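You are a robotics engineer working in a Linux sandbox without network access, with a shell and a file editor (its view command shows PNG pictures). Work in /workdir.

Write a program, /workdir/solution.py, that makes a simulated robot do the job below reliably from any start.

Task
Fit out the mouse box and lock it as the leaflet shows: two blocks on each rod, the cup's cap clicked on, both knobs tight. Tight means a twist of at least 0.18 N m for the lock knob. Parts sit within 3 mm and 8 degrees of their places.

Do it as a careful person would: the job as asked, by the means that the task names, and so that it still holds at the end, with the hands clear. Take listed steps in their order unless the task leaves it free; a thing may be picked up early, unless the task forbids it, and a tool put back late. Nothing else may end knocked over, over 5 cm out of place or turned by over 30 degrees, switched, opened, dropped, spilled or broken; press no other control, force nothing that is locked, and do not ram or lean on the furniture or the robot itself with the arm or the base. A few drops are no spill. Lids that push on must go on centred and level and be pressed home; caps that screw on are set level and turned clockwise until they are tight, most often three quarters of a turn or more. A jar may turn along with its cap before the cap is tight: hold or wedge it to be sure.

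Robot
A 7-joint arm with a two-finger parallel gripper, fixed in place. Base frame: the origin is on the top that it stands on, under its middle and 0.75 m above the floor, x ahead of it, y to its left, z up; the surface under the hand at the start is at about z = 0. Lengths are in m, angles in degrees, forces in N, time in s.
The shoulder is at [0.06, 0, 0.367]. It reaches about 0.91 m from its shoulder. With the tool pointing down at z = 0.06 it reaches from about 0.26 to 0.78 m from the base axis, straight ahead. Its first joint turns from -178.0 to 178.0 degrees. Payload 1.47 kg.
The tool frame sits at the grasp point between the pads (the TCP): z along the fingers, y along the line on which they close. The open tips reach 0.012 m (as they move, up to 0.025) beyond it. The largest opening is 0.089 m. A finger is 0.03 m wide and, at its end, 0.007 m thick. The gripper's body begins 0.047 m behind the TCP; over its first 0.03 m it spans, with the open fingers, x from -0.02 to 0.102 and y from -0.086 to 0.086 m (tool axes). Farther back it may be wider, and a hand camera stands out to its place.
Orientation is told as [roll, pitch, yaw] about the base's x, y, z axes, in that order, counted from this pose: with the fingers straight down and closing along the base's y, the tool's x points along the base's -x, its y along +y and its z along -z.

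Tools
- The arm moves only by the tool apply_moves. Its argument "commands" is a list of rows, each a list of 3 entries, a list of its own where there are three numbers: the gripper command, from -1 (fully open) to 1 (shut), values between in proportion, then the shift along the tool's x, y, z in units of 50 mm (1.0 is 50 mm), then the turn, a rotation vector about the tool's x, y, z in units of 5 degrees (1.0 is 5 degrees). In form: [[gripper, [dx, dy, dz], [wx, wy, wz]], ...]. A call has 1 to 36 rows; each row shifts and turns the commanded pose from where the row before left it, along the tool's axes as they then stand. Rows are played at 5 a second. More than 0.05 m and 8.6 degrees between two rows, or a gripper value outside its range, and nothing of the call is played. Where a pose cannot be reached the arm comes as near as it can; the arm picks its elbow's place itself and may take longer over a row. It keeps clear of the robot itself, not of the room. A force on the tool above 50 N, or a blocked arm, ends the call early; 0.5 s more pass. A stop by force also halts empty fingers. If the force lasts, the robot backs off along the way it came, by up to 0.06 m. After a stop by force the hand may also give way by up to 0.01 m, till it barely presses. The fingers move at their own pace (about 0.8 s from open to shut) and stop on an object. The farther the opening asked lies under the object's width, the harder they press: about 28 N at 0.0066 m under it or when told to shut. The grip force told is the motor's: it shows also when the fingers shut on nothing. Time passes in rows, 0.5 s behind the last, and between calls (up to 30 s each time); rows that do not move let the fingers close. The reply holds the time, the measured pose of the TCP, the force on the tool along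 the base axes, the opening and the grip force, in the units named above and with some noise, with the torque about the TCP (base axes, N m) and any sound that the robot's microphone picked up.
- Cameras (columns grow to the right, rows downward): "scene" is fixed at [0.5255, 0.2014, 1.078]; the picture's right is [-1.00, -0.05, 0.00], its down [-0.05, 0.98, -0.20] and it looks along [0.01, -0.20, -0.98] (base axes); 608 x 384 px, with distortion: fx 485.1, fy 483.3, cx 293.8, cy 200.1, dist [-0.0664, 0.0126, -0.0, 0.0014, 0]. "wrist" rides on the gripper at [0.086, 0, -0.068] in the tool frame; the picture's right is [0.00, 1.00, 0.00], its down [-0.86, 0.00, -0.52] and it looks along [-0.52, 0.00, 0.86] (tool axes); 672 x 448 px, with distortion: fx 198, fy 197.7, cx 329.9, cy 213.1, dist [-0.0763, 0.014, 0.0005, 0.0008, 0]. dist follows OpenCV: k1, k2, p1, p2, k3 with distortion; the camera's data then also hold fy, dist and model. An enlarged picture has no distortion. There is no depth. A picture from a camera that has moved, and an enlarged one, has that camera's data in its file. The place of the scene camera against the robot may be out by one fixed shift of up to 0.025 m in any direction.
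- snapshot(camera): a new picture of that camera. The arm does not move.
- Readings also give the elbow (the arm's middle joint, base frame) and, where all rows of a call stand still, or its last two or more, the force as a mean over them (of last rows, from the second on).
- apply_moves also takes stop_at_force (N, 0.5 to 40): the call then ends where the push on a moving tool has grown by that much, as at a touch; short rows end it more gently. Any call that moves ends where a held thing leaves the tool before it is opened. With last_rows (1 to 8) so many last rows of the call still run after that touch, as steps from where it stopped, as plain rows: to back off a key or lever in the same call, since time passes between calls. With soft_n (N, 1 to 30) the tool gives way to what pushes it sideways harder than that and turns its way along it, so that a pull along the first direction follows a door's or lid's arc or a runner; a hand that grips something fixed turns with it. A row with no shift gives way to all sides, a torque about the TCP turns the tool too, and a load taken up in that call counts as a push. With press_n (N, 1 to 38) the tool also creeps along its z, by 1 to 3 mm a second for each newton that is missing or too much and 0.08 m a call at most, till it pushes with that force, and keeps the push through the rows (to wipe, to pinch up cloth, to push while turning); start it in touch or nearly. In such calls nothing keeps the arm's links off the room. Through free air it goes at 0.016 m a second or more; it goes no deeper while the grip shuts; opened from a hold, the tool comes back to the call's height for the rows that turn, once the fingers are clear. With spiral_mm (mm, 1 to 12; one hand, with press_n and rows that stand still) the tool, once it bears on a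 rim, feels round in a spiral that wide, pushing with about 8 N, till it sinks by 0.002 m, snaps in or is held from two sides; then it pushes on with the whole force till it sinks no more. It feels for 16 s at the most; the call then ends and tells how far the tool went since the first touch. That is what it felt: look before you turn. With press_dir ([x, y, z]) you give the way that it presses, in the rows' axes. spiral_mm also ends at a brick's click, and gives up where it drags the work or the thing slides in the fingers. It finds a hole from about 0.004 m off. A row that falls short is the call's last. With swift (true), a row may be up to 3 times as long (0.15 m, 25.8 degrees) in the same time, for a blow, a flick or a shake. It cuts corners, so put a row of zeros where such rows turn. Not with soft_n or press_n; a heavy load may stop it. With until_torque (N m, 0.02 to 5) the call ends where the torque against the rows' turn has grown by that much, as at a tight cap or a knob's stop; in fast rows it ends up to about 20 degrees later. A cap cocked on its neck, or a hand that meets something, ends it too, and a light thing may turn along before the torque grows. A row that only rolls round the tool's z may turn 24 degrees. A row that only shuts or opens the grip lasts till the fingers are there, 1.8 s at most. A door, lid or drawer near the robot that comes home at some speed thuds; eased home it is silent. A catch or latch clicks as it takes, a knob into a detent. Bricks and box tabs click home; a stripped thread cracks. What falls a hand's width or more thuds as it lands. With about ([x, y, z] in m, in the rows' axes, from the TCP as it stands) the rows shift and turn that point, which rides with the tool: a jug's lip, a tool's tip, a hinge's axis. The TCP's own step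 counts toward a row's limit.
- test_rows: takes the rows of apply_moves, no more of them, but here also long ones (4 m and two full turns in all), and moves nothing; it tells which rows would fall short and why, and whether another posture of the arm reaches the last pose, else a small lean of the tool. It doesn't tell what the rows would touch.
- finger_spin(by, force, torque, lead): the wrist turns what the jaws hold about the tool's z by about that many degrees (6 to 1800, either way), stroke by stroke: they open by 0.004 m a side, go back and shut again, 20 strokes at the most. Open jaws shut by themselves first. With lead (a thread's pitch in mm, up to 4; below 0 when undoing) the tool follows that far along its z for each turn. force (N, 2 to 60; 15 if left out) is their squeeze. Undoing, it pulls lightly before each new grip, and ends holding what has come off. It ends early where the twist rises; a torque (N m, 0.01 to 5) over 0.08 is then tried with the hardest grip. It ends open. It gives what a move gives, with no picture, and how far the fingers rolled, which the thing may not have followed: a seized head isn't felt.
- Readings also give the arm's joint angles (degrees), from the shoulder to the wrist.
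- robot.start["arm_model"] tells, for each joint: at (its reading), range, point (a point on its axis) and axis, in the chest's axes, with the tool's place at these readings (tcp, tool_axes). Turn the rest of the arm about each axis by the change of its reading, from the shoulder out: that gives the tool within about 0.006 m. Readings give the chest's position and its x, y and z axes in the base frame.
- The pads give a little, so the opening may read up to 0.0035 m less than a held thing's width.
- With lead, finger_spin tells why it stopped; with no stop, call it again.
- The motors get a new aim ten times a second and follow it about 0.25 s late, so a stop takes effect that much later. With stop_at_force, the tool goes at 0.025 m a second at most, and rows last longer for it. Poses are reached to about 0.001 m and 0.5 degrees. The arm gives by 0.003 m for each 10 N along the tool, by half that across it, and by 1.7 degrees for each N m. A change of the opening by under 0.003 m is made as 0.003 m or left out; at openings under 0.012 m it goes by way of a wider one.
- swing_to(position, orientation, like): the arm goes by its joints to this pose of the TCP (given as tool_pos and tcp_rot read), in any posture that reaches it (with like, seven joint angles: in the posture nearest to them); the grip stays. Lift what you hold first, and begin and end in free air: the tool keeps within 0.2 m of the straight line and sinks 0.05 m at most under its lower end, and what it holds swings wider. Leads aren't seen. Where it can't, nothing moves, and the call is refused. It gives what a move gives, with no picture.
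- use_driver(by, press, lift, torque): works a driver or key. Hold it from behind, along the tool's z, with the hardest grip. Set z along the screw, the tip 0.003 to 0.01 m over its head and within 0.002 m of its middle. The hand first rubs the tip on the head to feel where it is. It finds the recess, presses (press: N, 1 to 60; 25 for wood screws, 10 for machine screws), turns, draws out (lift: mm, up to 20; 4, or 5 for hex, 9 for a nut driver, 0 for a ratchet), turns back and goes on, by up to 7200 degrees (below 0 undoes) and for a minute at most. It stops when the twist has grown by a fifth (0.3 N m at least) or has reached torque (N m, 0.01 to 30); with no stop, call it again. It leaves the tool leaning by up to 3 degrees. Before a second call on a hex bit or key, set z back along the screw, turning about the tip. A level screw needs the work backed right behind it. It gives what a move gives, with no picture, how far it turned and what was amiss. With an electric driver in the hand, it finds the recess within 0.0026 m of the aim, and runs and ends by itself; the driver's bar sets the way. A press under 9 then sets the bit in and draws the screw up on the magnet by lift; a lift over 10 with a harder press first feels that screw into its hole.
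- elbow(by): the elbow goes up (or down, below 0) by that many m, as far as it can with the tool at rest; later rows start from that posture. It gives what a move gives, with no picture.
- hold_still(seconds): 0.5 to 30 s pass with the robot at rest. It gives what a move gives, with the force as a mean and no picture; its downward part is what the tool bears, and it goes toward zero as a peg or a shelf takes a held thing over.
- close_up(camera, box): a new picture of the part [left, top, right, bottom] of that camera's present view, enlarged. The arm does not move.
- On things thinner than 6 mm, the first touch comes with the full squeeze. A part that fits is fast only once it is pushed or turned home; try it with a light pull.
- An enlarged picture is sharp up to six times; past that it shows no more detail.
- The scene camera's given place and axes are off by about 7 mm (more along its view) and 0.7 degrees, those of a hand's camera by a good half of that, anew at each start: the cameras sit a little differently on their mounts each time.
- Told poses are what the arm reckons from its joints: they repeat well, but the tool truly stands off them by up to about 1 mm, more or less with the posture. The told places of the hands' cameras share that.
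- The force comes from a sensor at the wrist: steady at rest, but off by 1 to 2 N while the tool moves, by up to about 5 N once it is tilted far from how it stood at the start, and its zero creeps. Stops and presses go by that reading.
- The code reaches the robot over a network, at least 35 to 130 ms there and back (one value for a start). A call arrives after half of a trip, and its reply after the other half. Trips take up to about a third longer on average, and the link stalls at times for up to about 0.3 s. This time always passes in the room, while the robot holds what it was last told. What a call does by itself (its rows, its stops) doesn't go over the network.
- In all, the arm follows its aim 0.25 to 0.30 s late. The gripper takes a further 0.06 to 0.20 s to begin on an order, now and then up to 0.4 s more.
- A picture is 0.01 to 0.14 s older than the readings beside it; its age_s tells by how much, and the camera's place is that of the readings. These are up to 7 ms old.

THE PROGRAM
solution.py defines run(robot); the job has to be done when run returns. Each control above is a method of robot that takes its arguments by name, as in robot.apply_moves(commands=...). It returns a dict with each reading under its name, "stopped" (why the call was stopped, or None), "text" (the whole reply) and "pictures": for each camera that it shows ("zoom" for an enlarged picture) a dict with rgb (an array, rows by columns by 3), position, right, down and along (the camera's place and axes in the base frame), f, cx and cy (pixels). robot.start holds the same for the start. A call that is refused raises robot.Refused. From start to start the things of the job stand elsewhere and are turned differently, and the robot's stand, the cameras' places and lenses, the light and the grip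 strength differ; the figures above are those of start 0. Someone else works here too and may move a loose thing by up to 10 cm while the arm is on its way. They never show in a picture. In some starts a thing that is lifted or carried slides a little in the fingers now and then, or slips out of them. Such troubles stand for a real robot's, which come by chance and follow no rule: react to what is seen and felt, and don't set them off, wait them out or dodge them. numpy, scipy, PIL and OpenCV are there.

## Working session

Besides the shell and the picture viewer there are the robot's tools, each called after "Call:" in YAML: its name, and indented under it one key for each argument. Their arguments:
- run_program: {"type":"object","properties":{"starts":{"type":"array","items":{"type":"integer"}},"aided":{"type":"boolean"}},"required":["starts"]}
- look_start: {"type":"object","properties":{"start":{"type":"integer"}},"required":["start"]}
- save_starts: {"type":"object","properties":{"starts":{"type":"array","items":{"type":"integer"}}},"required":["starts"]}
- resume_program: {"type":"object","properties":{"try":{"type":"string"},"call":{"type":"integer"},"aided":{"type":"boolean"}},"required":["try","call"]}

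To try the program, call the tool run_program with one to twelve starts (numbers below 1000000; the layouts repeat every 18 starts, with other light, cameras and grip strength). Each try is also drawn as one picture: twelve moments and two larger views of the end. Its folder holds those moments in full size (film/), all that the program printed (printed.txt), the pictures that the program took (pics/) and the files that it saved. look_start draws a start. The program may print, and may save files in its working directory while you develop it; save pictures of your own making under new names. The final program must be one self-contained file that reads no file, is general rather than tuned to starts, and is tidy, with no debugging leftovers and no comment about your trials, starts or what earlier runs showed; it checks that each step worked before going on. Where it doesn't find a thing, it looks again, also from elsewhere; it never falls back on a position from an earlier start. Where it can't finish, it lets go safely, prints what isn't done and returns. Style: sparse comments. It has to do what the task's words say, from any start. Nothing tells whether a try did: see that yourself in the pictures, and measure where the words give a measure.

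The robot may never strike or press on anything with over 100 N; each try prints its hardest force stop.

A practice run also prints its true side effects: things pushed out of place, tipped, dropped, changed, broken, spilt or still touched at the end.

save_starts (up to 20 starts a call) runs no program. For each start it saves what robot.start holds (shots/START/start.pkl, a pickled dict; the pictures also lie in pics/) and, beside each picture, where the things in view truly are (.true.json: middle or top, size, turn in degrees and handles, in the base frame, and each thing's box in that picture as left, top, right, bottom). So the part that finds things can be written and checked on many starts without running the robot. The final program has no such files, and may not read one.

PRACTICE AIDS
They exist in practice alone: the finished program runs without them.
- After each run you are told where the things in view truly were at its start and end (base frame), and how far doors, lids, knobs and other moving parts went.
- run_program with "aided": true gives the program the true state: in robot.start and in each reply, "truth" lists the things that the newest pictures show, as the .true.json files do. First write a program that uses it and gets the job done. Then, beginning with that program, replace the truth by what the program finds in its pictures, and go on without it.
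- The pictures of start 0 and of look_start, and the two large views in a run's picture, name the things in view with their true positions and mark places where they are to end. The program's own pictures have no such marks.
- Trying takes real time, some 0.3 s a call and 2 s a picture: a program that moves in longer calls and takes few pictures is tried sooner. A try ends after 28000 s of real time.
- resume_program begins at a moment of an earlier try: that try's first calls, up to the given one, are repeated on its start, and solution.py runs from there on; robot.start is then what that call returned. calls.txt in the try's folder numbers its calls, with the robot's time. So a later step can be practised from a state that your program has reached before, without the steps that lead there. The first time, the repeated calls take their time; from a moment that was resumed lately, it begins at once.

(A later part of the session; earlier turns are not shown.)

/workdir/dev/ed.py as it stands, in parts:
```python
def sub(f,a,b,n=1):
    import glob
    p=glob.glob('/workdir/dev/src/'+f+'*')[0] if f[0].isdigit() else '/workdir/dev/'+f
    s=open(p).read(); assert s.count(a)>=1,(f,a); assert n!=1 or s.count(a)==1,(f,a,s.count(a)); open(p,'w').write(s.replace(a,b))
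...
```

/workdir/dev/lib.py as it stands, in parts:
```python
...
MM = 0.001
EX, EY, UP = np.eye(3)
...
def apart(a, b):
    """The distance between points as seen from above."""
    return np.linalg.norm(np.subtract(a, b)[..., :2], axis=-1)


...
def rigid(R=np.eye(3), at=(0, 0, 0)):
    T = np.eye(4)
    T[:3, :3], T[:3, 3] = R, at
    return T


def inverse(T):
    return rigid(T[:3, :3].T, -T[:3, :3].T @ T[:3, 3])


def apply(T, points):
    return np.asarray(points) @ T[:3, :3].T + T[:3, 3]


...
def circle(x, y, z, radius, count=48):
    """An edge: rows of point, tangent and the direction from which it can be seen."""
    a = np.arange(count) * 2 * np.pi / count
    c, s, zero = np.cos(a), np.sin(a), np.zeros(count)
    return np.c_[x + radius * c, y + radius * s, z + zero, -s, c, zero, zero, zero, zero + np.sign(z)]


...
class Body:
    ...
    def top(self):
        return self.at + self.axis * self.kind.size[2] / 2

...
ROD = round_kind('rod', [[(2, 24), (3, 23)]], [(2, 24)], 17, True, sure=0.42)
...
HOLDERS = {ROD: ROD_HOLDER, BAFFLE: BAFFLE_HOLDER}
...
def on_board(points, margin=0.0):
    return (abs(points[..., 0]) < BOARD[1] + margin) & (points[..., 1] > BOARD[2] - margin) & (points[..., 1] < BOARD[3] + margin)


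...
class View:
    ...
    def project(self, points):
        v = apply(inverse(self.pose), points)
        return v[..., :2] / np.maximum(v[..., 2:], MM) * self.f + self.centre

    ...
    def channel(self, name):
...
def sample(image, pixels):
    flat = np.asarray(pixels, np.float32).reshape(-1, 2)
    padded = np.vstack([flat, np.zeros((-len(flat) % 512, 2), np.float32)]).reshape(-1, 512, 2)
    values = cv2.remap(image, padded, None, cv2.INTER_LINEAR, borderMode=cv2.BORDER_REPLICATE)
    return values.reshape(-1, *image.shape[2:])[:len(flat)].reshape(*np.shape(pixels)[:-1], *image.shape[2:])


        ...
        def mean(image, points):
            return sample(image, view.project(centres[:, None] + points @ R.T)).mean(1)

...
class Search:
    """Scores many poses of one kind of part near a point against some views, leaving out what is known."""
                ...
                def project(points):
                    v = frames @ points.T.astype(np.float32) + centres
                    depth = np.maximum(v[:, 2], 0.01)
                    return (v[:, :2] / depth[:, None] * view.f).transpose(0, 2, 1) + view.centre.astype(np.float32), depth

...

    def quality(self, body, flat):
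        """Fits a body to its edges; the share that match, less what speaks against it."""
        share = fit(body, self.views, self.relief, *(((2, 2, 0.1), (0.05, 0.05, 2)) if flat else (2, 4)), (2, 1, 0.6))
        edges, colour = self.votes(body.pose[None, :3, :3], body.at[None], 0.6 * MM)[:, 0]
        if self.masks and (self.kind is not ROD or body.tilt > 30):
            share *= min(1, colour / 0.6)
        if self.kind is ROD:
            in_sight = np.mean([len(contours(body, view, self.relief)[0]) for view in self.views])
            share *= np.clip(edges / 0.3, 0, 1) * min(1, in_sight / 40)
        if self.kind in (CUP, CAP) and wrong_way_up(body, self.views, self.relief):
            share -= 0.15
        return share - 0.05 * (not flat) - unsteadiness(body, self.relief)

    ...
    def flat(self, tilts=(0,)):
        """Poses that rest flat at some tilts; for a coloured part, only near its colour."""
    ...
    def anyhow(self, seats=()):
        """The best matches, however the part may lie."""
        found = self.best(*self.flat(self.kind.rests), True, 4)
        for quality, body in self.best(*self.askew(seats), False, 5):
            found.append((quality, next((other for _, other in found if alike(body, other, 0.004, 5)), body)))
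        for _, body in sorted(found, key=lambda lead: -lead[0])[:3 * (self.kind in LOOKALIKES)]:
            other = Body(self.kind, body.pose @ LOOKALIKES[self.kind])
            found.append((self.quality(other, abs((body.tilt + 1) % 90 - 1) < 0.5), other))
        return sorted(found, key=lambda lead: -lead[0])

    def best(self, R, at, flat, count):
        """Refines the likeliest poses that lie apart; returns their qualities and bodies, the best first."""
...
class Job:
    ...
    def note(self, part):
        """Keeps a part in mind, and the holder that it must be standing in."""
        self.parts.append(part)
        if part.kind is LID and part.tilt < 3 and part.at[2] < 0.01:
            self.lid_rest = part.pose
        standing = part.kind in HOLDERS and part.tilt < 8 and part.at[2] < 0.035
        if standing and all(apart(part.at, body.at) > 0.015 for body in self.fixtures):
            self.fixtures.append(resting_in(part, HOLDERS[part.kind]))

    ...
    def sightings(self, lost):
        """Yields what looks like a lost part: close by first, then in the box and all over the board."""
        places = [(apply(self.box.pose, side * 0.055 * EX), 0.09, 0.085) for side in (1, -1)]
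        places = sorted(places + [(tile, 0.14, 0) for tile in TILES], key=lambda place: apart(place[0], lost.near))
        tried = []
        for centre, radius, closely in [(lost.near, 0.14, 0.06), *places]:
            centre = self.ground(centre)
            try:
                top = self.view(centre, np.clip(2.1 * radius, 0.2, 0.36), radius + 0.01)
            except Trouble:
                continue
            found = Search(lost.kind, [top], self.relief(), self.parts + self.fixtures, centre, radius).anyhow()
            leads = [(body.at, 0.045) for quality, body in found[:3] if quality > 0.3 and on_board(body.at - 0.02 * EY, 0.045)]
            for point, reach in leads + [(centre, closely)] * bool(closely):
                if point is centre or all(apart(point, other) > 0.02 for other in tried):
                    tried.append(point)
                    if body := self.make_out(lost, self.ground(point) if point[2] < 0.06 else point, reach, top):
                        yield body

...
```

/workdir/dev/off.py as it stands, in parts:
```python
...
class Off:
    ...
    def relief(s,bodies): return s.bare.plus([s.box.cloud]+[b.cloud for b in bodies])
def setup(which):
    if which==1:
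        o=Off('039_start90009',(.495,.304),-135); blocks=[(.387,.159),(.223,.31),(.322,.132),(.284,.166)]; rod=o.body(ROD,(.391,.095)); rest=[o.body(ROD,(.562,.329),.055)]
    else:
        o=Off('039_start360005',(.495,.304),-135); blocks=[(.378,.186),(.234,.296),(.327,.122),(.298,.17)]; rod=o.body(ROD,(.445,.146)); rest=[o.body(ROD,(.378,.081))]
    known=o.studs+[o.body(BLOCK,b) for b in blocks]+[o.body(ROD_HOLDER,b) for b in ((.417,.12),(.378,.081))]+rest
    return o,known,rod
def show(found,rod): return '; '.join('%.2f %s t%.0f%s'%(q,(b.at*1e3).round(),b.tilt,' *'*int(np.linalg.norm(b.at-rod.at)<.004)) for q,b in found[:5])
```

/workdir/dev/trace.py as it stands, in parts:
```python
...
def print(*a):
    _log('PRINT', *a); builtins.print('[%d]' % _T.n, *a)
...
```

View /workdir/dev/out/a.png

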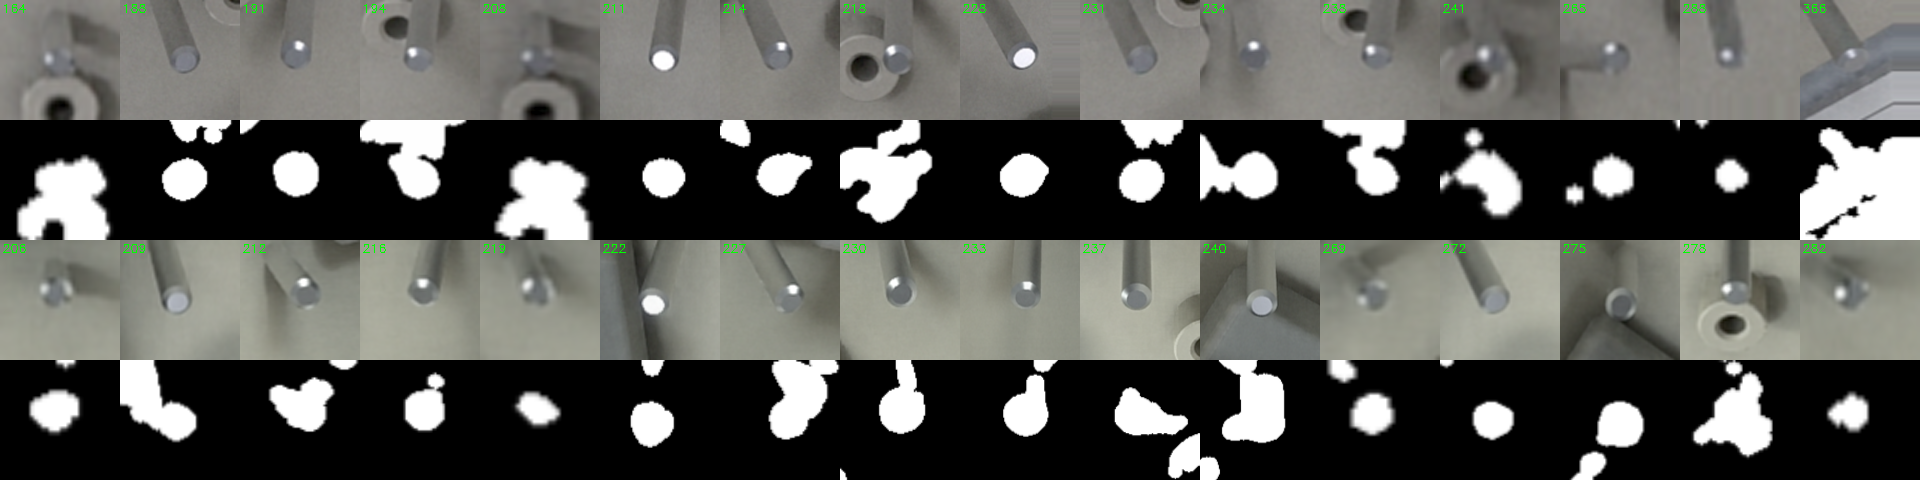

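```bash
cd /workdir && export OMP_NUM_THREADS=1 OPENBLAS_NUM_THREADS=1 && cp dev/lib.py dev/lib_old.py && sed -n '/^class Body/,/^def /p' dev/src/20_models.py | grep -A3 "def top\|def axis\|def tilt"; grep -n "^def circle" -A6 dev/src/10_geometry.py; grep -n "^def sample" -A8 dev/src/30_vision.py; grep -n "^TINTS" -A2 dev/src/30_vision.py
cat > /tmp/e.py <<'EOF'
import sys; sys.path.insert(0,'/workdir/dev')
from ed import *
sub('35',"""    def quality(self, body, flat):
""","""    def gleam(self, tops):
        \"\"\"How clearly a round spot of bare steel, as wide as a rod, shows at each of some points.\"\"\"
        marks = tops[:, None] + np.vstack([circle(0, 0, 0, 1.3 * MM, 4), circle(0, 0, 0, 5 * MM, 10)])[:, :3]
        total, count = np.zeros((2, len(tops)))
        for view, depths in zip(self.views, self.depths):
            values = np.array([sample(view.channel(name), view.project(marks)) / full
                               for name, full in (('grey', 0.25), ('steel', 0.05))])
            contrast = values[..., :4].mean(2) - np.sort(values[..., 4:])[..., -2]
            seen = sample(depths, view.project(tops)) > apply(inverse(view.pose), tops)[:, 2] - 0.004
            total, count = total + contrast.max(0).clip(0, 1) * seen, count + seen
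        return total / np.maximum(count, 0.6 * len(self.views))

    def rods_on_end(self):
        \"\"\"The best matches among rods that stand free, found by their tops.\"\"\"
        R, at = self.flat()
        gleams, found = self.gleam(at + ROD.size[2] / 2 * UP), []
        while len(found) < 2 and gleams.max(initial=0) > 0.3:
            body = Body(ROD, rigid(at=at[gleams.argmax()]))
            gleams[apart(at, body.at) < 0.008] = 0
            found.append((self.quality(body, True), body))
        return found

    def quality(self, body, flat):
""")
sub('35',"""            share *= np.clip(edges / 0.3, 0, 1) * min(1, in_sight / 40)
""","""            share *= np.clip(edges / 0.3, 0, 1) * min(1, in_sight / 40)
            if body.tilt < 10:
                share = 0.6 * share + 0.45 * self.gleam(body.top[None])[0]
""")
sub('35',"""        found = self.best(*self.flat(self.kind.rests), True, 4)
""","""        found = self.best(*self.flat(self.kind.rests), True, 4) + (self.rods_on_end() if self.kind is ROD else [])
""")
sub('35',"        R, at = self.flat()\n        gleams","        _, at = self.flat()\n        gleams")
sub('60',"""        standing = part.kind in HOLDERS and part.tilt < 8 and part.at[2] < 0.035
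        if standing and all(apart(part.at, body.at) > 0.015 for body in self.fixtures):
""","""        holders = [body for body in self.fixtures if body.kind is HOLDERS.get(part.kind)]
        standing = part.kind in HOLDERS and part.tilt < 8 and part.at[2] < 0.035
        if standing and len(holders) < 2 and all(apart(part.at, body.at) > 0.015 for body in holders):
""")
sub('60',"""            leads = [(body.at, 0.045) for quality, body in found[:3] if quality > 0.3 and on_board(body.at - 0.02 * EY, 0.045)]
            for point, reach in leads + [(centre, closely)] * bool(closely):""","""            leads = [(body.at, 0.045) for quality, body in found if quality > 0.3 and on_board(body.at - 0.02 * EY, 0.045)]
            for point, reach in leads[:3] + [(centre, closely)] * bool(closely):""")
EOF
python /tmp/e.py && dev/build.sh && cat > /tmp/v.py <<'EOF'
import sys; sys.path.insert(0,'/workdir/dev')
from off import *
for which,sets in ((1,[(164,),(164,188,191,194),(208,),(208,211,214,218),(208,221,224,228),(241,),(265,)]),(2,[(206,),(206,209,212,216),(219,),(219,222,227,230),(219,233,237,240),(269,),(282,)])):
    o,known,rod=setup(which); print('rod',rod.at*1e3)
    for ns in sets:
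        views=[o.view(n) for n in ns]; rel=o.relief(known)
        S=Search(ROD,views,rel,known,rod.at*[1,1,0]+.015*UP,.045 if len(ns)>1 else .14)
        print(ns,'gleam %.2f |'%S.gleam(rod.top[None])[0],show(S.anyhow(),rod))
EOF
python /tmp/v.py
```

```text
    def axis(self):
        flipped = self.kind.either_way_up and self.pose[2, 2] < 0
        return self.pose[:3, 2] * (-1 if flipped else 1)

--
    def top(self):
        return self.at + self.axis * self.kind.size[2] / 2

    @property
    def tilt(self):
        return angle(self.axis, UP)

    @property
134:def circle(x, y, z, radius, count=48):
135-    """An edge: rows of point, tangent and the direction from which it can be seen."""
136-    a = np.arange(count) * 2 * np.pi / count
137-    c, s, zero = np.cos(a), np.sin(a), np.zeros(count)
138-    return np.c_[x + radius * c, y + radius * s, z + zero, -s, c, zero, zero, zero, zero + np.sign(z)]
139-
140-
125:def sample(image, pixels):
126-    flat = np.asarray(pixels, np.float32).reshape(-1, 2)
127-    padded = np.vstack([flat, np.zeros((-len(flat) % 512, 2), np.float32)]).reshape(-1, 512, 2)
128-    values = cv2.remap(image, padded, None, cv2.INTER_LINEAR, borderMode=cv2.BORDER_REPLICATE)
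129-    return values.reshape(-1, *image.shape[2:])[:len(flat)].reshape(*np.shape(pixels)[:-1], *image.shape[2:])
130-
131-
132-def agreement(grain, along):
133-    """From 1 where the grain runs along a direction in the picture to -1 where it runs across."""
4:TINTS = {'teal': (-1, 1, 0), 'red': (1, -0.7, -0.3), 'yellow': (0.4, 0.6, -1), 'orange': (1, -0.3, -0.7), 'steel': (-1, 0, 1)}
5-
6-
calibrated 0.8224829674489024 [ 2.81 -1.26 -2.96]
rod [-220.48  -75.04   29.  ]
(164,) gleam 1.00 | 0.45 [-317.  -38.   29.] t0; 0.45 [-294.   38.   29.] t0; 0.40 [-328. -141.    9.] t90; 0.34 [-342. -141.    9.] t90; 0.28 [-183.  -70.   44.] t0
(164, 188, 191, 194) gleam 1.00 | 0.85 [-221.  -75.   29.] t0 *; 0.85 [-221.  -75.   29.] t0 *; 0.27 [-226.  -77.   29.] t13; 0.27 [-226.  -77.   29.] t13; 0.06 [-236.  -81.   29.] t0
(208,) gleam 1.00 | 0.49 [-340. -137.   29.] t12; 0.47 [-335. -137.   30.] t13; 0.45 [-318.  -38.   29.] t0; 0.45 [-295.   39.   29.] t0; 0.33 [-341. -141.    9.] t90
(208, 211, 214, 218) gleam 1.00 | 0.86 [-221.  -75.   29.] t0 *; 0.85 [-221.  -75.   29.] t0 *; 0.14 [-202. -137.   14.] t63; 0.04 [-234.  -80.   29.] t0; 0.03 [-185.  -70.   44.] t0
(208, 221, 224, 228) gleam 0.76 | 0.81 [-221.  -75.   29.] t0 *; 0.80 [-221.  -75.   29.] t0 *; 0.42 [-226.  -80.   30.] t17; 0.21 [-225.  -78.   26.] t19; 0.12 [-237.  -81.   29.] t0
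(241,) gleam 0.92 | 0.56 [-221.  -74.   29.] t0 *; 0.24 [-209. -157.   74.] t30; 0.20 [-179.  -78.   29.] t0; 0.17 [-222.  -65.   29.] t0; 0.04 [-207. -159.   81.] t31
(265,) gleam 1.00 | 0.70 [-221.  -75.   29.] t0 *; 0.55 [-331.  -35.   29.] t0; 0.29 [-335.  -34.   26.] t10; 0.18 [-338. -141.    9.] t90; 0.17 [-115.   -9.   52.] t0
calibrated 0.8071969696969697 [ 1.08 -0.56 -1.69]
rod [-147.66  -76.35   29.  ]
(206,) gleam 0.78 | 0.71 [-210. -165.   71.] t40; 0.70 [-146.  -77.   29.] t0 *; 0.53 [-82.  28.  32.] t64; 0.29 [-179.  -79.   29.] t0; 0.18 [-79.  29.  30.] t67
(206, 209, 212, 216) gleam 0.77 | 0.77 [-147.  -76.   29.] t0 *; 0.76 [-147.  -76.   29.] t0 *; -0.01 [-111.  -48.   31.] t90; -0.02 [-111.  -48.   31.] t90; -0.33 [-108.  -23.   67.] t23
(219,) gleam 0.79 | 0.45 [-146.  -76.   29.] t0 *; 0.44 [-86.  19.  41.] t41; 0.44 [-78.  21.  34.] t90; 0.42 [-94.  18.  34.] t90; 0.42 [-48.  21.  34.] t90
(219, 222, 227, 230) gleam 0.95 | 0.78 [-146.  -76.   29.] t0 *; 0.24 [-144.  -77.   29.] t0 *; -0.10 [-111.  -44.   31.] t90; -0.47 [-108.  -45.  108.] t19; -3.59 [-106.  -40.   89.] t41
(219, 233, 237, 240) gleam 0.95 | 0.83 [-147.  -76.   29.] t0 *; 0.62 [-102.  -77.   33.] t41; 0.50 [-93. -75.  25.] t59; 0.24 [-100.  -74.   21.] t71; 0.21 [-145.  -78.   29.] t0 *
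(269,) gleam 0.64 | 0.58 [-79.  25.  41.] t51; 0.44 [-146.  -77.   29.] t0 *; 0.41 [-78.  29.  34.] t90; 0.39 [-95.  22.  48.] t21; 0.39 [-99.  13.  55.] t0
(282,) gleam 0.81 | 0.83 [-93.  22.  39.] t39; 0.66 [-84.  19.  39.] t55; 0.50 [-80.  19.  35.] t72; 0.46 [-47.  21.  34.] t90; 0.45 [-146.  -76.   29.] t0 *
```

```bash
cd /workdir; ls dev dev/src; cat dev/build.sh; cat /tmp/v.py; cat dev/off.py
```

```text
dev:
ba0.py
base.py
build.sh
chk.py
crops.py
drop.py
drop2.py
drops.py
ds.py
e1.py
ed.py
fit0.py
fit1.py
hand_tab.py
handgeo.py
inside.py
jb.py
l2.sh
lay2.py
lg.sh
lib.py
lib_old.py
mon.sh
mont.py
off.py
out
pic.py
pp.py
proto.py
proto2.py
proto3.py
rect.py
res.py
rv.py
sheet.py
src
src_017
src_018
src_019
src_023
src_034
src_038
t_bend.py
t_box0.py
t_box1.py
t_box2.py
t_box3.py
t_cal.py
t_dims.py
t_drag.py
t_hand.py
t_hand2.py
t_head.py
t_hold.py
t_hunt.py
t_inhand.py
t_k.py
t_leads.py
t_map.py
t_meas.py
t_one.py
t_part.py
t_plan.py
t_q.py
t_q2.py
t_ref.py
t_shape.py
t_shape2.py
t_shape3.py
t_shape4.py
t_slide.py
t_slides.py
t_survey.py
t_vent.py
t_why.py
trace.py
x1.py

dev/src:
10_geometry.py
20_models.py
30_vision.py
35_search.py
40_arm.py
50_plan.py
60_job.py
#!/bin/bash
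cd /workdir; cat dev/src/*.py > dev/lib.py
if [ "$1" = final ]; then cp dev/lib.py solution.py; else cat dev/lib.py dev/trace.py $(for f in "$@"; do echo dev/$f.py; done) > solution.py; fi
python -c "import ast;ast.parse(open('solution.py').read())"
import sys; sys.path.insert(0,'/workdir/dev')
from off import *
for which,sets in ((1,[(164,),(164,188,191,194),(208,),(208,211,214,218),(208,221,224,228),(241,),(265,)]),(2,[(206,),(206,209,212,216),(219,),(219,222,227,230),(219,233,237,240),(269,),(282,)])):
    o,known,rod=setup(which); print('rod',rod.at*1e3)
    for ns in sets:
        views=[o.view(n) for n in ns]; rel=o.relief(known)
        S=Search(ROD,views,rel,known,rod.at*[1,1,0]+.015*UP,.045 if len(ns)>1 else .14)
        print(ns,'gleam %.2f |'%S.gleam(rod.top[None])[0],show(S.anyhow(),rod))
import sys; sys.path.insert(0,'/workdir/dev')
from rv import *
CAM=rigid(Rotation.from_matrix(np.c_[[0,1,0],[-.86,0,-.52],[-.52,0,.86]]).as_matrix(),(.086,0,-.068))
class Off:
    """state of a try without tracer, rebuilt from its pictures"""
    def __init__(s,d,box,yaw):
        s.d='/workdir/runs/'+d; s.ns=sorted(int(f.split('/')[-1][:3]) for f in glob.glob(s.d+'/pics/*_zoom.png'))
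        s.base=inverse(rigid(turn((yaw+180)*UP),(*box,0))); s.mount=np.eye(4); s.box=Body(BOX,np.eye(4)); s.bare=Relief.bare(s.base)
        q=calibrate(s.box,[s.view(n) for n in s.ns[2:8]],s.bare,s.mount)
        bench=rigid(turn(turn_vector(s.box.pose[:3,:3])*UP),s.box.at); s.base,s.box.pose=inverse(bench)@s.base,inverse(bench)@s.box.pose
        s.bare=Relief.bare(s.base); print('calibrated',q,s.mount[:3,3]*1e3)
        s.studs=[Body(STUD,rigid(at=(k*STUD_X,0,STUD_TOP-STUD.size[2]/2))) for k in (1,-1)]
    def view(s,n,gap=FULL_GAP):
        p=pic.load('%s/pics/%03d_zoom.png'%(s.d,n)); v=View(p,s.base,s.mount,None,gap); v.tool=v.told@inverse(CAM); return v
    def body(s,kind,xy,z=None): return Body(kind,rigid(at=np.r_[apply(s.base,np.r_[xy,0])[:2],BOARD_TOP+kind.size[2]/2 if z is None else z]))
    def relief(s,bodies): return s.bare.plus([s.box.cloud]+[b.cloud for b in bodies])
def setup(which):
    if which==1:
        o=Off('039_start90009',(.495,.304),-135); blocks=[(.387,.159),(.223,.31),(.322,.132),(.284,.166)]; rod=o.body(ROD,(.391,.095)); rest=[o.body(ROD,(.562,.329),.055)]
    else:
        o=Off('039_start360005',(.495,.304),-135); blocks=[(.378,.186),(.234,.296),(.327,.122),(.298,.17)]; rod=o.body(ROD,(.445,.146)); rest=[o.body(ROD,(.378,.081))]
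    known=o.studs+[o.body(BLOCK,b) for b in blocks]+[o.body(ROD_HOLDER,b) for b in ((.417,.12),(.378,.081))]+rest
    return o,known,rod
def show(found,rod): return '; '.join('%.2f %s t%.0f%s'%(q,(b.at*1e3).round(),b.tilt,' *'*int(np.linalg.norm(b.at-rod.at)<.004)) for q,b in found[:5])
```

```bash
cd /workdir; diff -r dev/src_038 dev/src; cat dev/src/35_search*
```

```text
diff -r dev/src_038/35_search.py dev/src/35_search.py
93a94,115
>     def gleam(self, tops):
>         """How clearly a round spot of bare steel, as wide as a rod, shows at each of some points."""
>         marks = tops[:, None] + np.vstack([circle(0, 0, 0, 1.3 * MM, 4), circle(0, 0, 0, 5 * MM, 10)])[:, :3]
>         total, count = np.zeros((2, len(tops)))
>         for view, depths in zip(self.views, self.depths):
>             values = np.array([sample(view.channel(name), view.project(marks)) / full
>                                for name, full in (('grey', 0.25), ('steel', 0.05))])
>             contrast = values[..., :4].mean(2) - np.sort(values[..., 4:])[..., -2]
>             seen = sample(depths, view.project(tops)) > apply(inverse(view.pose), tops)[:, 2] - 0.004
>             total, count = total + contrast.max(0).clip(0, 1) * seen, count + seen
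>         return total / np.maximum(count, 0.6 * len(self.views))
> 
>     def rods_on_end(self):
>         """The best matches among rods that stand free, found by their tops."""
>         _, at = self.flat()
>         gleams, found = self.gleam(at + ROD.size[2] / 2 * UP), []
>         while len(found) < 2 and gleams.max(initial=0) > 0.3:
>             body = Body(ROD, rigid(at=at[gleams.argmax()]))
>             gleams[apart(at, body.at) < 0.008] = 0
>             found.append((self.quality(body, True), body))
>         return found
> 
102a125,126
>             if body.tilt < 10:
>                 share = 0.6 * share + 0.45 * self.gleam(body.top[None])[0]
160c184
<         found = self.best(*self.flat(self.kind.rests), True, 4)
---
>         found = self.best(*self.flat(self.kind.rests), True, 4) + (self.rods_on_end() if self.kind is ROD else [])
diff -r dev/src_038/60_job.py dev/src/60_job.py
266a267
>         holders = [body for body in self.fixtures if body.kind is HOLDERS.get(part.kind)]
268c269
<         if standing and all(apart(part.at, body.at) > 0.015 for body in self.fixtures):
---
>         if standing and len(holders) < 2 and all(apart(part.at, body.at) > 0.015 for body in holders):
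315,316c316,317
<             leads = [(body.at, 0.045) for quality, body in found[:3] if quality > 0.3 and on_board(body.at - 0.02 * EY, 0.045)]
<             for point, reach in leads + [(centre, closely)] * bool(closely):
---
>             leads = [(body.at, 0.045) for quality, body in found if quality > 0.3 and on_board(body.at - 0.02 * EY, 0.045)]
>             for point, reach in leads[:3] + [(centre, closely)] * bool(closely):

# ---------------------------------------------------------------- searching for parts

def batches(count):
    return np.array_split(np.arange(count), count // 6000 + 1)


def shows_top(body, view, relief):
    """Whether the face that is turned to the camera has the cup's brown lure or the cap's ring of eight dots."""
    ring = apply(body.pose, circle(0, 0, np.sign(body.axis @ (view.eye - body.at)) * body.kind.size[2] / 2, 0.01)[:, :3])
    seen = np.flatnonzero(view.sees(ring, relief))
    if len(seen) < 16:
        return False
    grey, steel = (sample(view.channel(name), view.project(ring[seen])) for name in ('grey', 'steel'))
    if body.kind is CUP:
        return (steel < -0.3).mean() > 0.3
    return abs(np.mean((grey - grey.mean()) * np.exp(16j * np.pi * seen / len(ring)))) > 0.035


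def wrong_way_up(body, views, relief):
    facing = np.array([body.axis @ unit(view.eye - body.at) for view in views])
    tops = np.array([shows_top(body, view, relief) for view in views])
    return (tops & (facing < -0.3)).any() or facing.max() > 0.6 and not tops.any()


def unsteadiness(body, relief):
    """0 for a pose that can last; more for one that floats, would topple or is sunk in something."""
    cloud = body.cloud
    heights = relief.under(cloud)
    sunk = max(0, (np.minimum(heights, BOARD_TOP) - cloud[:, 2]).max())
    touching = cloud[relief.under(cloud, 3) > cloud[:, 2] + sunk - 0.003]
    if not len(touching):
        return 1
    overhang = -cv2.pointPolygonTest(cv2.convexHull(np.float32(touching[:, :2] / MM)), tuple(body.at[:2] / MM), True)
    excess = max(0, overhang - 1.5) + max(0, sunk / MM - 2)
    foot = cloud[cloud[:, 2].argmin()]
    if body.kind is ROD and (body.tilt > 10 or foot[2] > 0.025):  # rims and ledges look like a rod but would not hold one
        excess += max(0, (foot[2] - relief.under(foot + circle(0, 0, 0, 0.006, 8)[:, :3]).min()) / MM - 10)
    return (0.12 if body.kind is ROD else 0.03) * excess + max(0, (heights > cloud[:, 2] + 0.002).mean() - 0.3)


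class Search:
    """Scores many poses of one kind of part near a point against some views, leaving out what is known."""

    def __init__(self, kind, views, relief, known, centre, radius):
        self.kind, self.views, self.relief, self.centre, self.radius = kind, views, relief, centre, radius
        known = [body for body in known if body.kind is kind or not kind.colour and body.kind not in (LID, ROD_HOLDER)]
        self.free = [view.clear * (1 - view.cover(known)) for view in views]
        self.depths = [free * view.depths(relief) for view, free in zip(views, self.free)]
        self.masks = [free * cv2.GaussianBlur(view.cue(kind, centre), (0, 0), 1.5)
                      for view, free in zip(views, self.free) if kind is not ROD_HOLDER]
        self.random = np.random.default_rng(0)

    def votes(self, R, at, blur):
        """For each pose, how well its edges and its colour agree with what is in sight."""
        kind, sums = self.kind, np.zeros((2, 2, len(at)))
        sketch, weights = kind.sketch[:, :6].astype(np.float32), kind.sketch[:, 6] / (kind.sketch[:, 6] > 0).sum()
        waist = sum(kind.pinches[0].patch[1:]) / 2
        for i, view in enumerate(self.views):
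            grain = np.dstack([view.blurred_grain(blur, self.centre), self.depths[i]])
            colour = np.dstack([self.masks[i], self.depths[i]]) if self.masks else None
            for some in batches(len(at)):
                centres, frames = apply(inverse(view.pose), at[some]), view.pose[:3, :3].T @ R[some]
                if kind.round:
                    axes = frames[..., 2] * -np.sign(dot(frames[..., 2], centres))[:, None]
                    centres = centres + (frames[..., 2] - axes) * waist
                    near = unit(across(-centres, axes))
                    frames = np.stack([np.cross(near, axes), near, axes], -1)
                centres, frames = centres.astype(np.float32)[..., None], frames.astype(np.float32)

                def project(points):
                    v = frames @ points.T.astype(np.float32) + centres
                    depth = np.maximum(v[:, 2], 0.01)
                    return (v[:, :2] / depth[:, None] * view.f).transpose(0, 2, 1) + view.centre.astype(np.float32), depth

                pixels, depth = project(sketch[:, :3])
                values = sample(grain, pixels)
                seen = values[..., 2] > depth - 0.004
                votes = agreement(values, project(sketch[:, :3] + MM * sketch[:, 3:])[0] - pixels) * seen
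                sums[0][:, some] += np.where(weights > 0, votes, votes.clip(0)) @ weights, seen @ weights.clip(0)
                if self.masks:
                    pixels, depth = project(kind.core)
                    values = sample(colour, pixels)
                    seen = values[..., 1] > depth - 0.004
                    sums[1][:, some] += (values[..., 0] * seen).mean(1), seen.mean(1)
        return sums[:, 0] / np.maximum(sums[:, 1], 0.3 + 0.25 * len(self.views))

    def score(self, R, at, blur):
        return [1, 0.6] @ self.votes(R, at, blur)

    def merit(self, body):
        return self.score(body.pose[None, :3, :3], body.at[None], 0.6 * MM)[0]

    def gleam(self, tops):
        """How clearly a round spot of bare steel, as wide as a rod, shows at each of some points."""
        marks = tops[:, None] + np.vstack([circle(0, 0, 0, 1.3 * MM, 4), circle(0, 0, 0, 5 * MM, 10)])[:, :3]
        total, count = np.zeros((2, len(tops)))
        for view, depths in zip(self.views, self.depths):
            values = np.array([sample(view.channel(name), view.project(marks)) / full
                               for name, full in (('grey', 0.25), ('steel', 0.05))])
            contrast = values[..., :4].mean(2) - np.sort(values[..., 4:])[..., -2]
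            seen = sample(depths, view.project(tops)) > apply(inverse(view.pose), tops)[:, 2] - 0.004
            total, count = total + contrast.max(0).clip(0, 1) * seen, count + seen
        return total / np.maximum(count, 0.6 * len(self.views))

    def rods_on_end(self):
        """The best matches among rods that stand free, found by their tops."""
        _, at = self.flat()
        gleams, found = self.gleam(at + ROD.size[2] / 2 * UP), []
        while len(found) < 2 and gleams.max(initial=0) > 0.3:
            body = Body(ROD, rigid(at=at[gleams.argmax()]))
            gleams[apart(at, body.at) < 0.008] = 0
            found.append((self.quality(body, True), body))
        return found

    def quality(self, body, flat):
        """Fits a body to its edges; the share that match, less what speaks against it."""
        share = fit(body, self.views, self.relief, *(((2, 2, 0.1), (0.05, 0.05, 2)) if flat else (2, 4)), (2, 1, 0.6))
        edges, colour = self.votes(body.pose[None, :3, :3], body.at[None], 0.6 * MM)[:, 0]
        if self.masks and (self.kind is not ROD or body.tilt > 30):
            share *= min(1, colour / 0.6)
        if self.kind is ROD:
            in_sight = np.mean([len(contours(body, view, self.relief)[0]) for view in self.views])
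            share *= np.clip(edges / 0.3, 0, 1) * min(1, in_sight / 40)
            if body.tilt < 10:
                share = 0.6 * share + 0.45 * self.gleam(body.top[None])[0]
        if self.kind in (CUP, CAP) and wrong_way_up(body, self.views, self.relief):
            share -= 0.15
        return share - 0.05 * (not flat) - unsteadiness(body, self.relief)

    def bench(self, spots):
        """The height of the board or the table, whichever a part at each spot rests on."""
        return BOARD_TOP * on_board(spots, 0.0015 if self.kind is ROD else 0.008)

    def flat(self, tilts=(0,)):
        """Poses that rest flat at some tilts; for a coloured part, only near its colour."""
        kind = self.kind
        spots = disc(*self.centre[:2], 0, self.radius, (2 if kind.round else 8 if kind is LID else 3) * MM)
        spots[:, 2] = np.maximum(self.relief.under(spots), self.bench(spots))
        spots = spots[(spots[:, 1] > BOARD[2] - 0.015) & (spots[:, 2] < 0.095)]
        coloured = np.full(len(spots), not self.masks)
        for view, mask in zip(self.views, self.masks):
            blobs = cv2.morphologyEx((mask > 0.5).astype(np.uint8), cv2.MORPH_OPEN, None)
            distance = sample(cv2.distanceTransform(1 - blobs, cv2.DIST_L2, 3), view.project(spots + kind.size.min() / 2 * UP))
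            coloured |= distance < {LID: 0.05, ROD: 0.002}.get(kind, 0.012) * view.scale(self.centre)
        poses = []
        for tilt in tilts:
            endwise = kind.round and tilt != 90
            headings = [0] if endwise else range(0, 180 if kind.round or kind.either_way_up else 360, 10 if kind.round else 6)
            at = spots[coloured | (kind is ROD and endwise)]
            for R in turn(np.outer(headings, UP)) @ turn(tilt * EX):
                poses.append((np.tile(R, (len(at), 1, 1)), at - (kind.hull @ R[2]).min() * UP))
        return map(np.concatenate, zip(*poses))

    def askew(self, seats, count=60000):
        """Poses of all sorts that lean on something or stick in a seat."""
        kind, random, poses = self.kind, self.random, []
        cloud = kind.cloud
        probes = np.vstack([cloud[random.integers(len(cloud), size=30)], kind.hull[::len(kind.hull) // 16 + 1]]) * 0.93
        for i, view in enumerate(self.views):
            pixels = grid(*map(np.arange, view.rgb.shape[:2]))[:, ::-1]
            weights = cv2.distanceTransform(np.uint8((self.masks or self.free)[i] > 0.5), cv2.DIST_L2, 3).ravel()
            weights = weights.clip(0, 0.01 * view.scale(self.centre)) ** 2.0
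            weights *= apart(view.on_level(pixels, self.centre[2]), self.centre) < self.radius + 0.01
            for _ in batches(count // len(self.views) * weights.any()) if weights.any() else ():
                through = pixels[random.choice(len(pixels), 6000, p=weights / weights.sum(dtype=float))]
                tilts = np.degrees(np.arccos(random.uniform(0.4 if kind is LID else -1, 1, 6000)))
                spins = np.where(random.random(6000) < 0.5, random.choice([0, 90, 180, 270], 6000), random.uniform(0, 360, 6000))
                R = Rotation.from_euler('zxz', np.c_[spins, tilts, random.uniform(0, 360, 6000)], degrees=True).as_matrix()
                middle, z = R @ kind.core.mean(0), random.uniform(0.01, 0.09, (6000, 1))
                for _ in range(2):
                    at = view.on_level(through, z) - middle
                    at[:, 2] += self.relief.shortfall(probes @ R.transpose(0, 2, 1) + at[:, None], 5 * (kind is LID))
                    z = (at + middle)[:, 2:].clip(0, 0.13)
                poses.append((R, at))
        for seat in seats:
            R = turn(random.normal(0, (12, 12, 3), (6000, 3)) * random.random((6000, 1)) * 2) @ seat.pose[:3, :3]
            foot = seat.at + (random.uniform(0, seat.entry, (6000, 1)) - kind.size[2] / 2) * UP
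            poses.append((R, foot + R[..., 2] * kind.size[2] / 2 + random.normal(0, 2 * MM, (6000, 3))))
        return map(np.concatenate, zip(*poses)) if poses else ((), ())

    def anyhow(self, seats=()):
        """The best matches, however the part may lie."""
        found = self.best(*self.flat(self.kind.rests), True, 4) + (self.rods_on_end() if self.kind is ROD else [])
        for quality, body in self.best(*self.askew(seats), False, 5):
            found.append((quality, next((other for _, other in found if alike(body, other, 0.004, 5)), body)))
        for _, body in sorted(found, key=lambda lead: -lead[0])[:3 * (self.kind in LOOKALIKES)]:
            other = Body(self.kind, body.pose @ LOOKALIKES[self.kind])
            found.append((self.quality(other, abs((body.tilt + 1) % 90 - 1) < 0.5), other))
        return sorted(found, key=lambda lead: -lead[0])

    def best(self, R, at, flat, count):
        """Refines the likeliest poses that lie apart; returns their qualities and bodies, the best first."""
        if not len(at):
            return []
        kind, found = self.kind, []
        coarse, lever = (1.2 if kind.round else 6 if kind is LID else 3) * MM, kind.size.max() / 2
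        order = np.argsort(-self.score(R, at, coarse))[:3000]
        cells = np.round(np.c_[at[order] / (5 * coarse), R[order, :, 2] * 3])
        order = order[np.sort(np.unique(cells, axis=0, return_index=True)[1])[:30 if flat else 120]]
        R, at, each = R[order], at[order], np.arange(len(order))
        for size in coarse * np.array([2, 2, 1.5, 1.5, 1, 1, 0.6, 0.4]):
            noise = self.random.normal(0, size, (2, len(at), 40, 3)) * np.linspace(0, 1, 40)[:, None]
            turns = turn(np.degrees(noise[0] / lever).reshape(-1, 3) * (UP if flat else 1.5)).reshape(-1, 40, 3, 3) @ R[:, None]
            places = at[:, None] + noise[1] * [1, 1, not flat]
            places[..., 2] += flat * (self.bench(places) - self.bench(at)[:, None])
            scores = self.score(turns.reshape(-1, 3, 3), places.reshape(-1, 3), size / 2).reshape(-1, 40)
            R, at, scores = (values[each, scores.argmax(1)] for values in (turns, places, scores))
        while len(found) < count and scores.max() > (0.3 if kind.colour else 0.06):
            body = Body(kind, rigid(R[scores.argmax()], at[scores.argmax()]))
            scores[(np.linalg.norm(at - body.at, axis=1) < 0.012) & (R[..., 2] @ body.pose[:3, 2] > 0.95)] = -1
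            if kind is LID:  # its long edges match even where it is far out along them
                shifts = np.outer(np.arange(-0.06, 0.06, 0.002), body.pose[:3, 0])
                body.pose = moved(body.pose, shifts[likeness(body, self.views, self.relief, shifts, 2 * MM).argmax()])
            found.append((self.quality(body, flat), body))
        return sorted(found, key=lambda lead: -lead[0])
```

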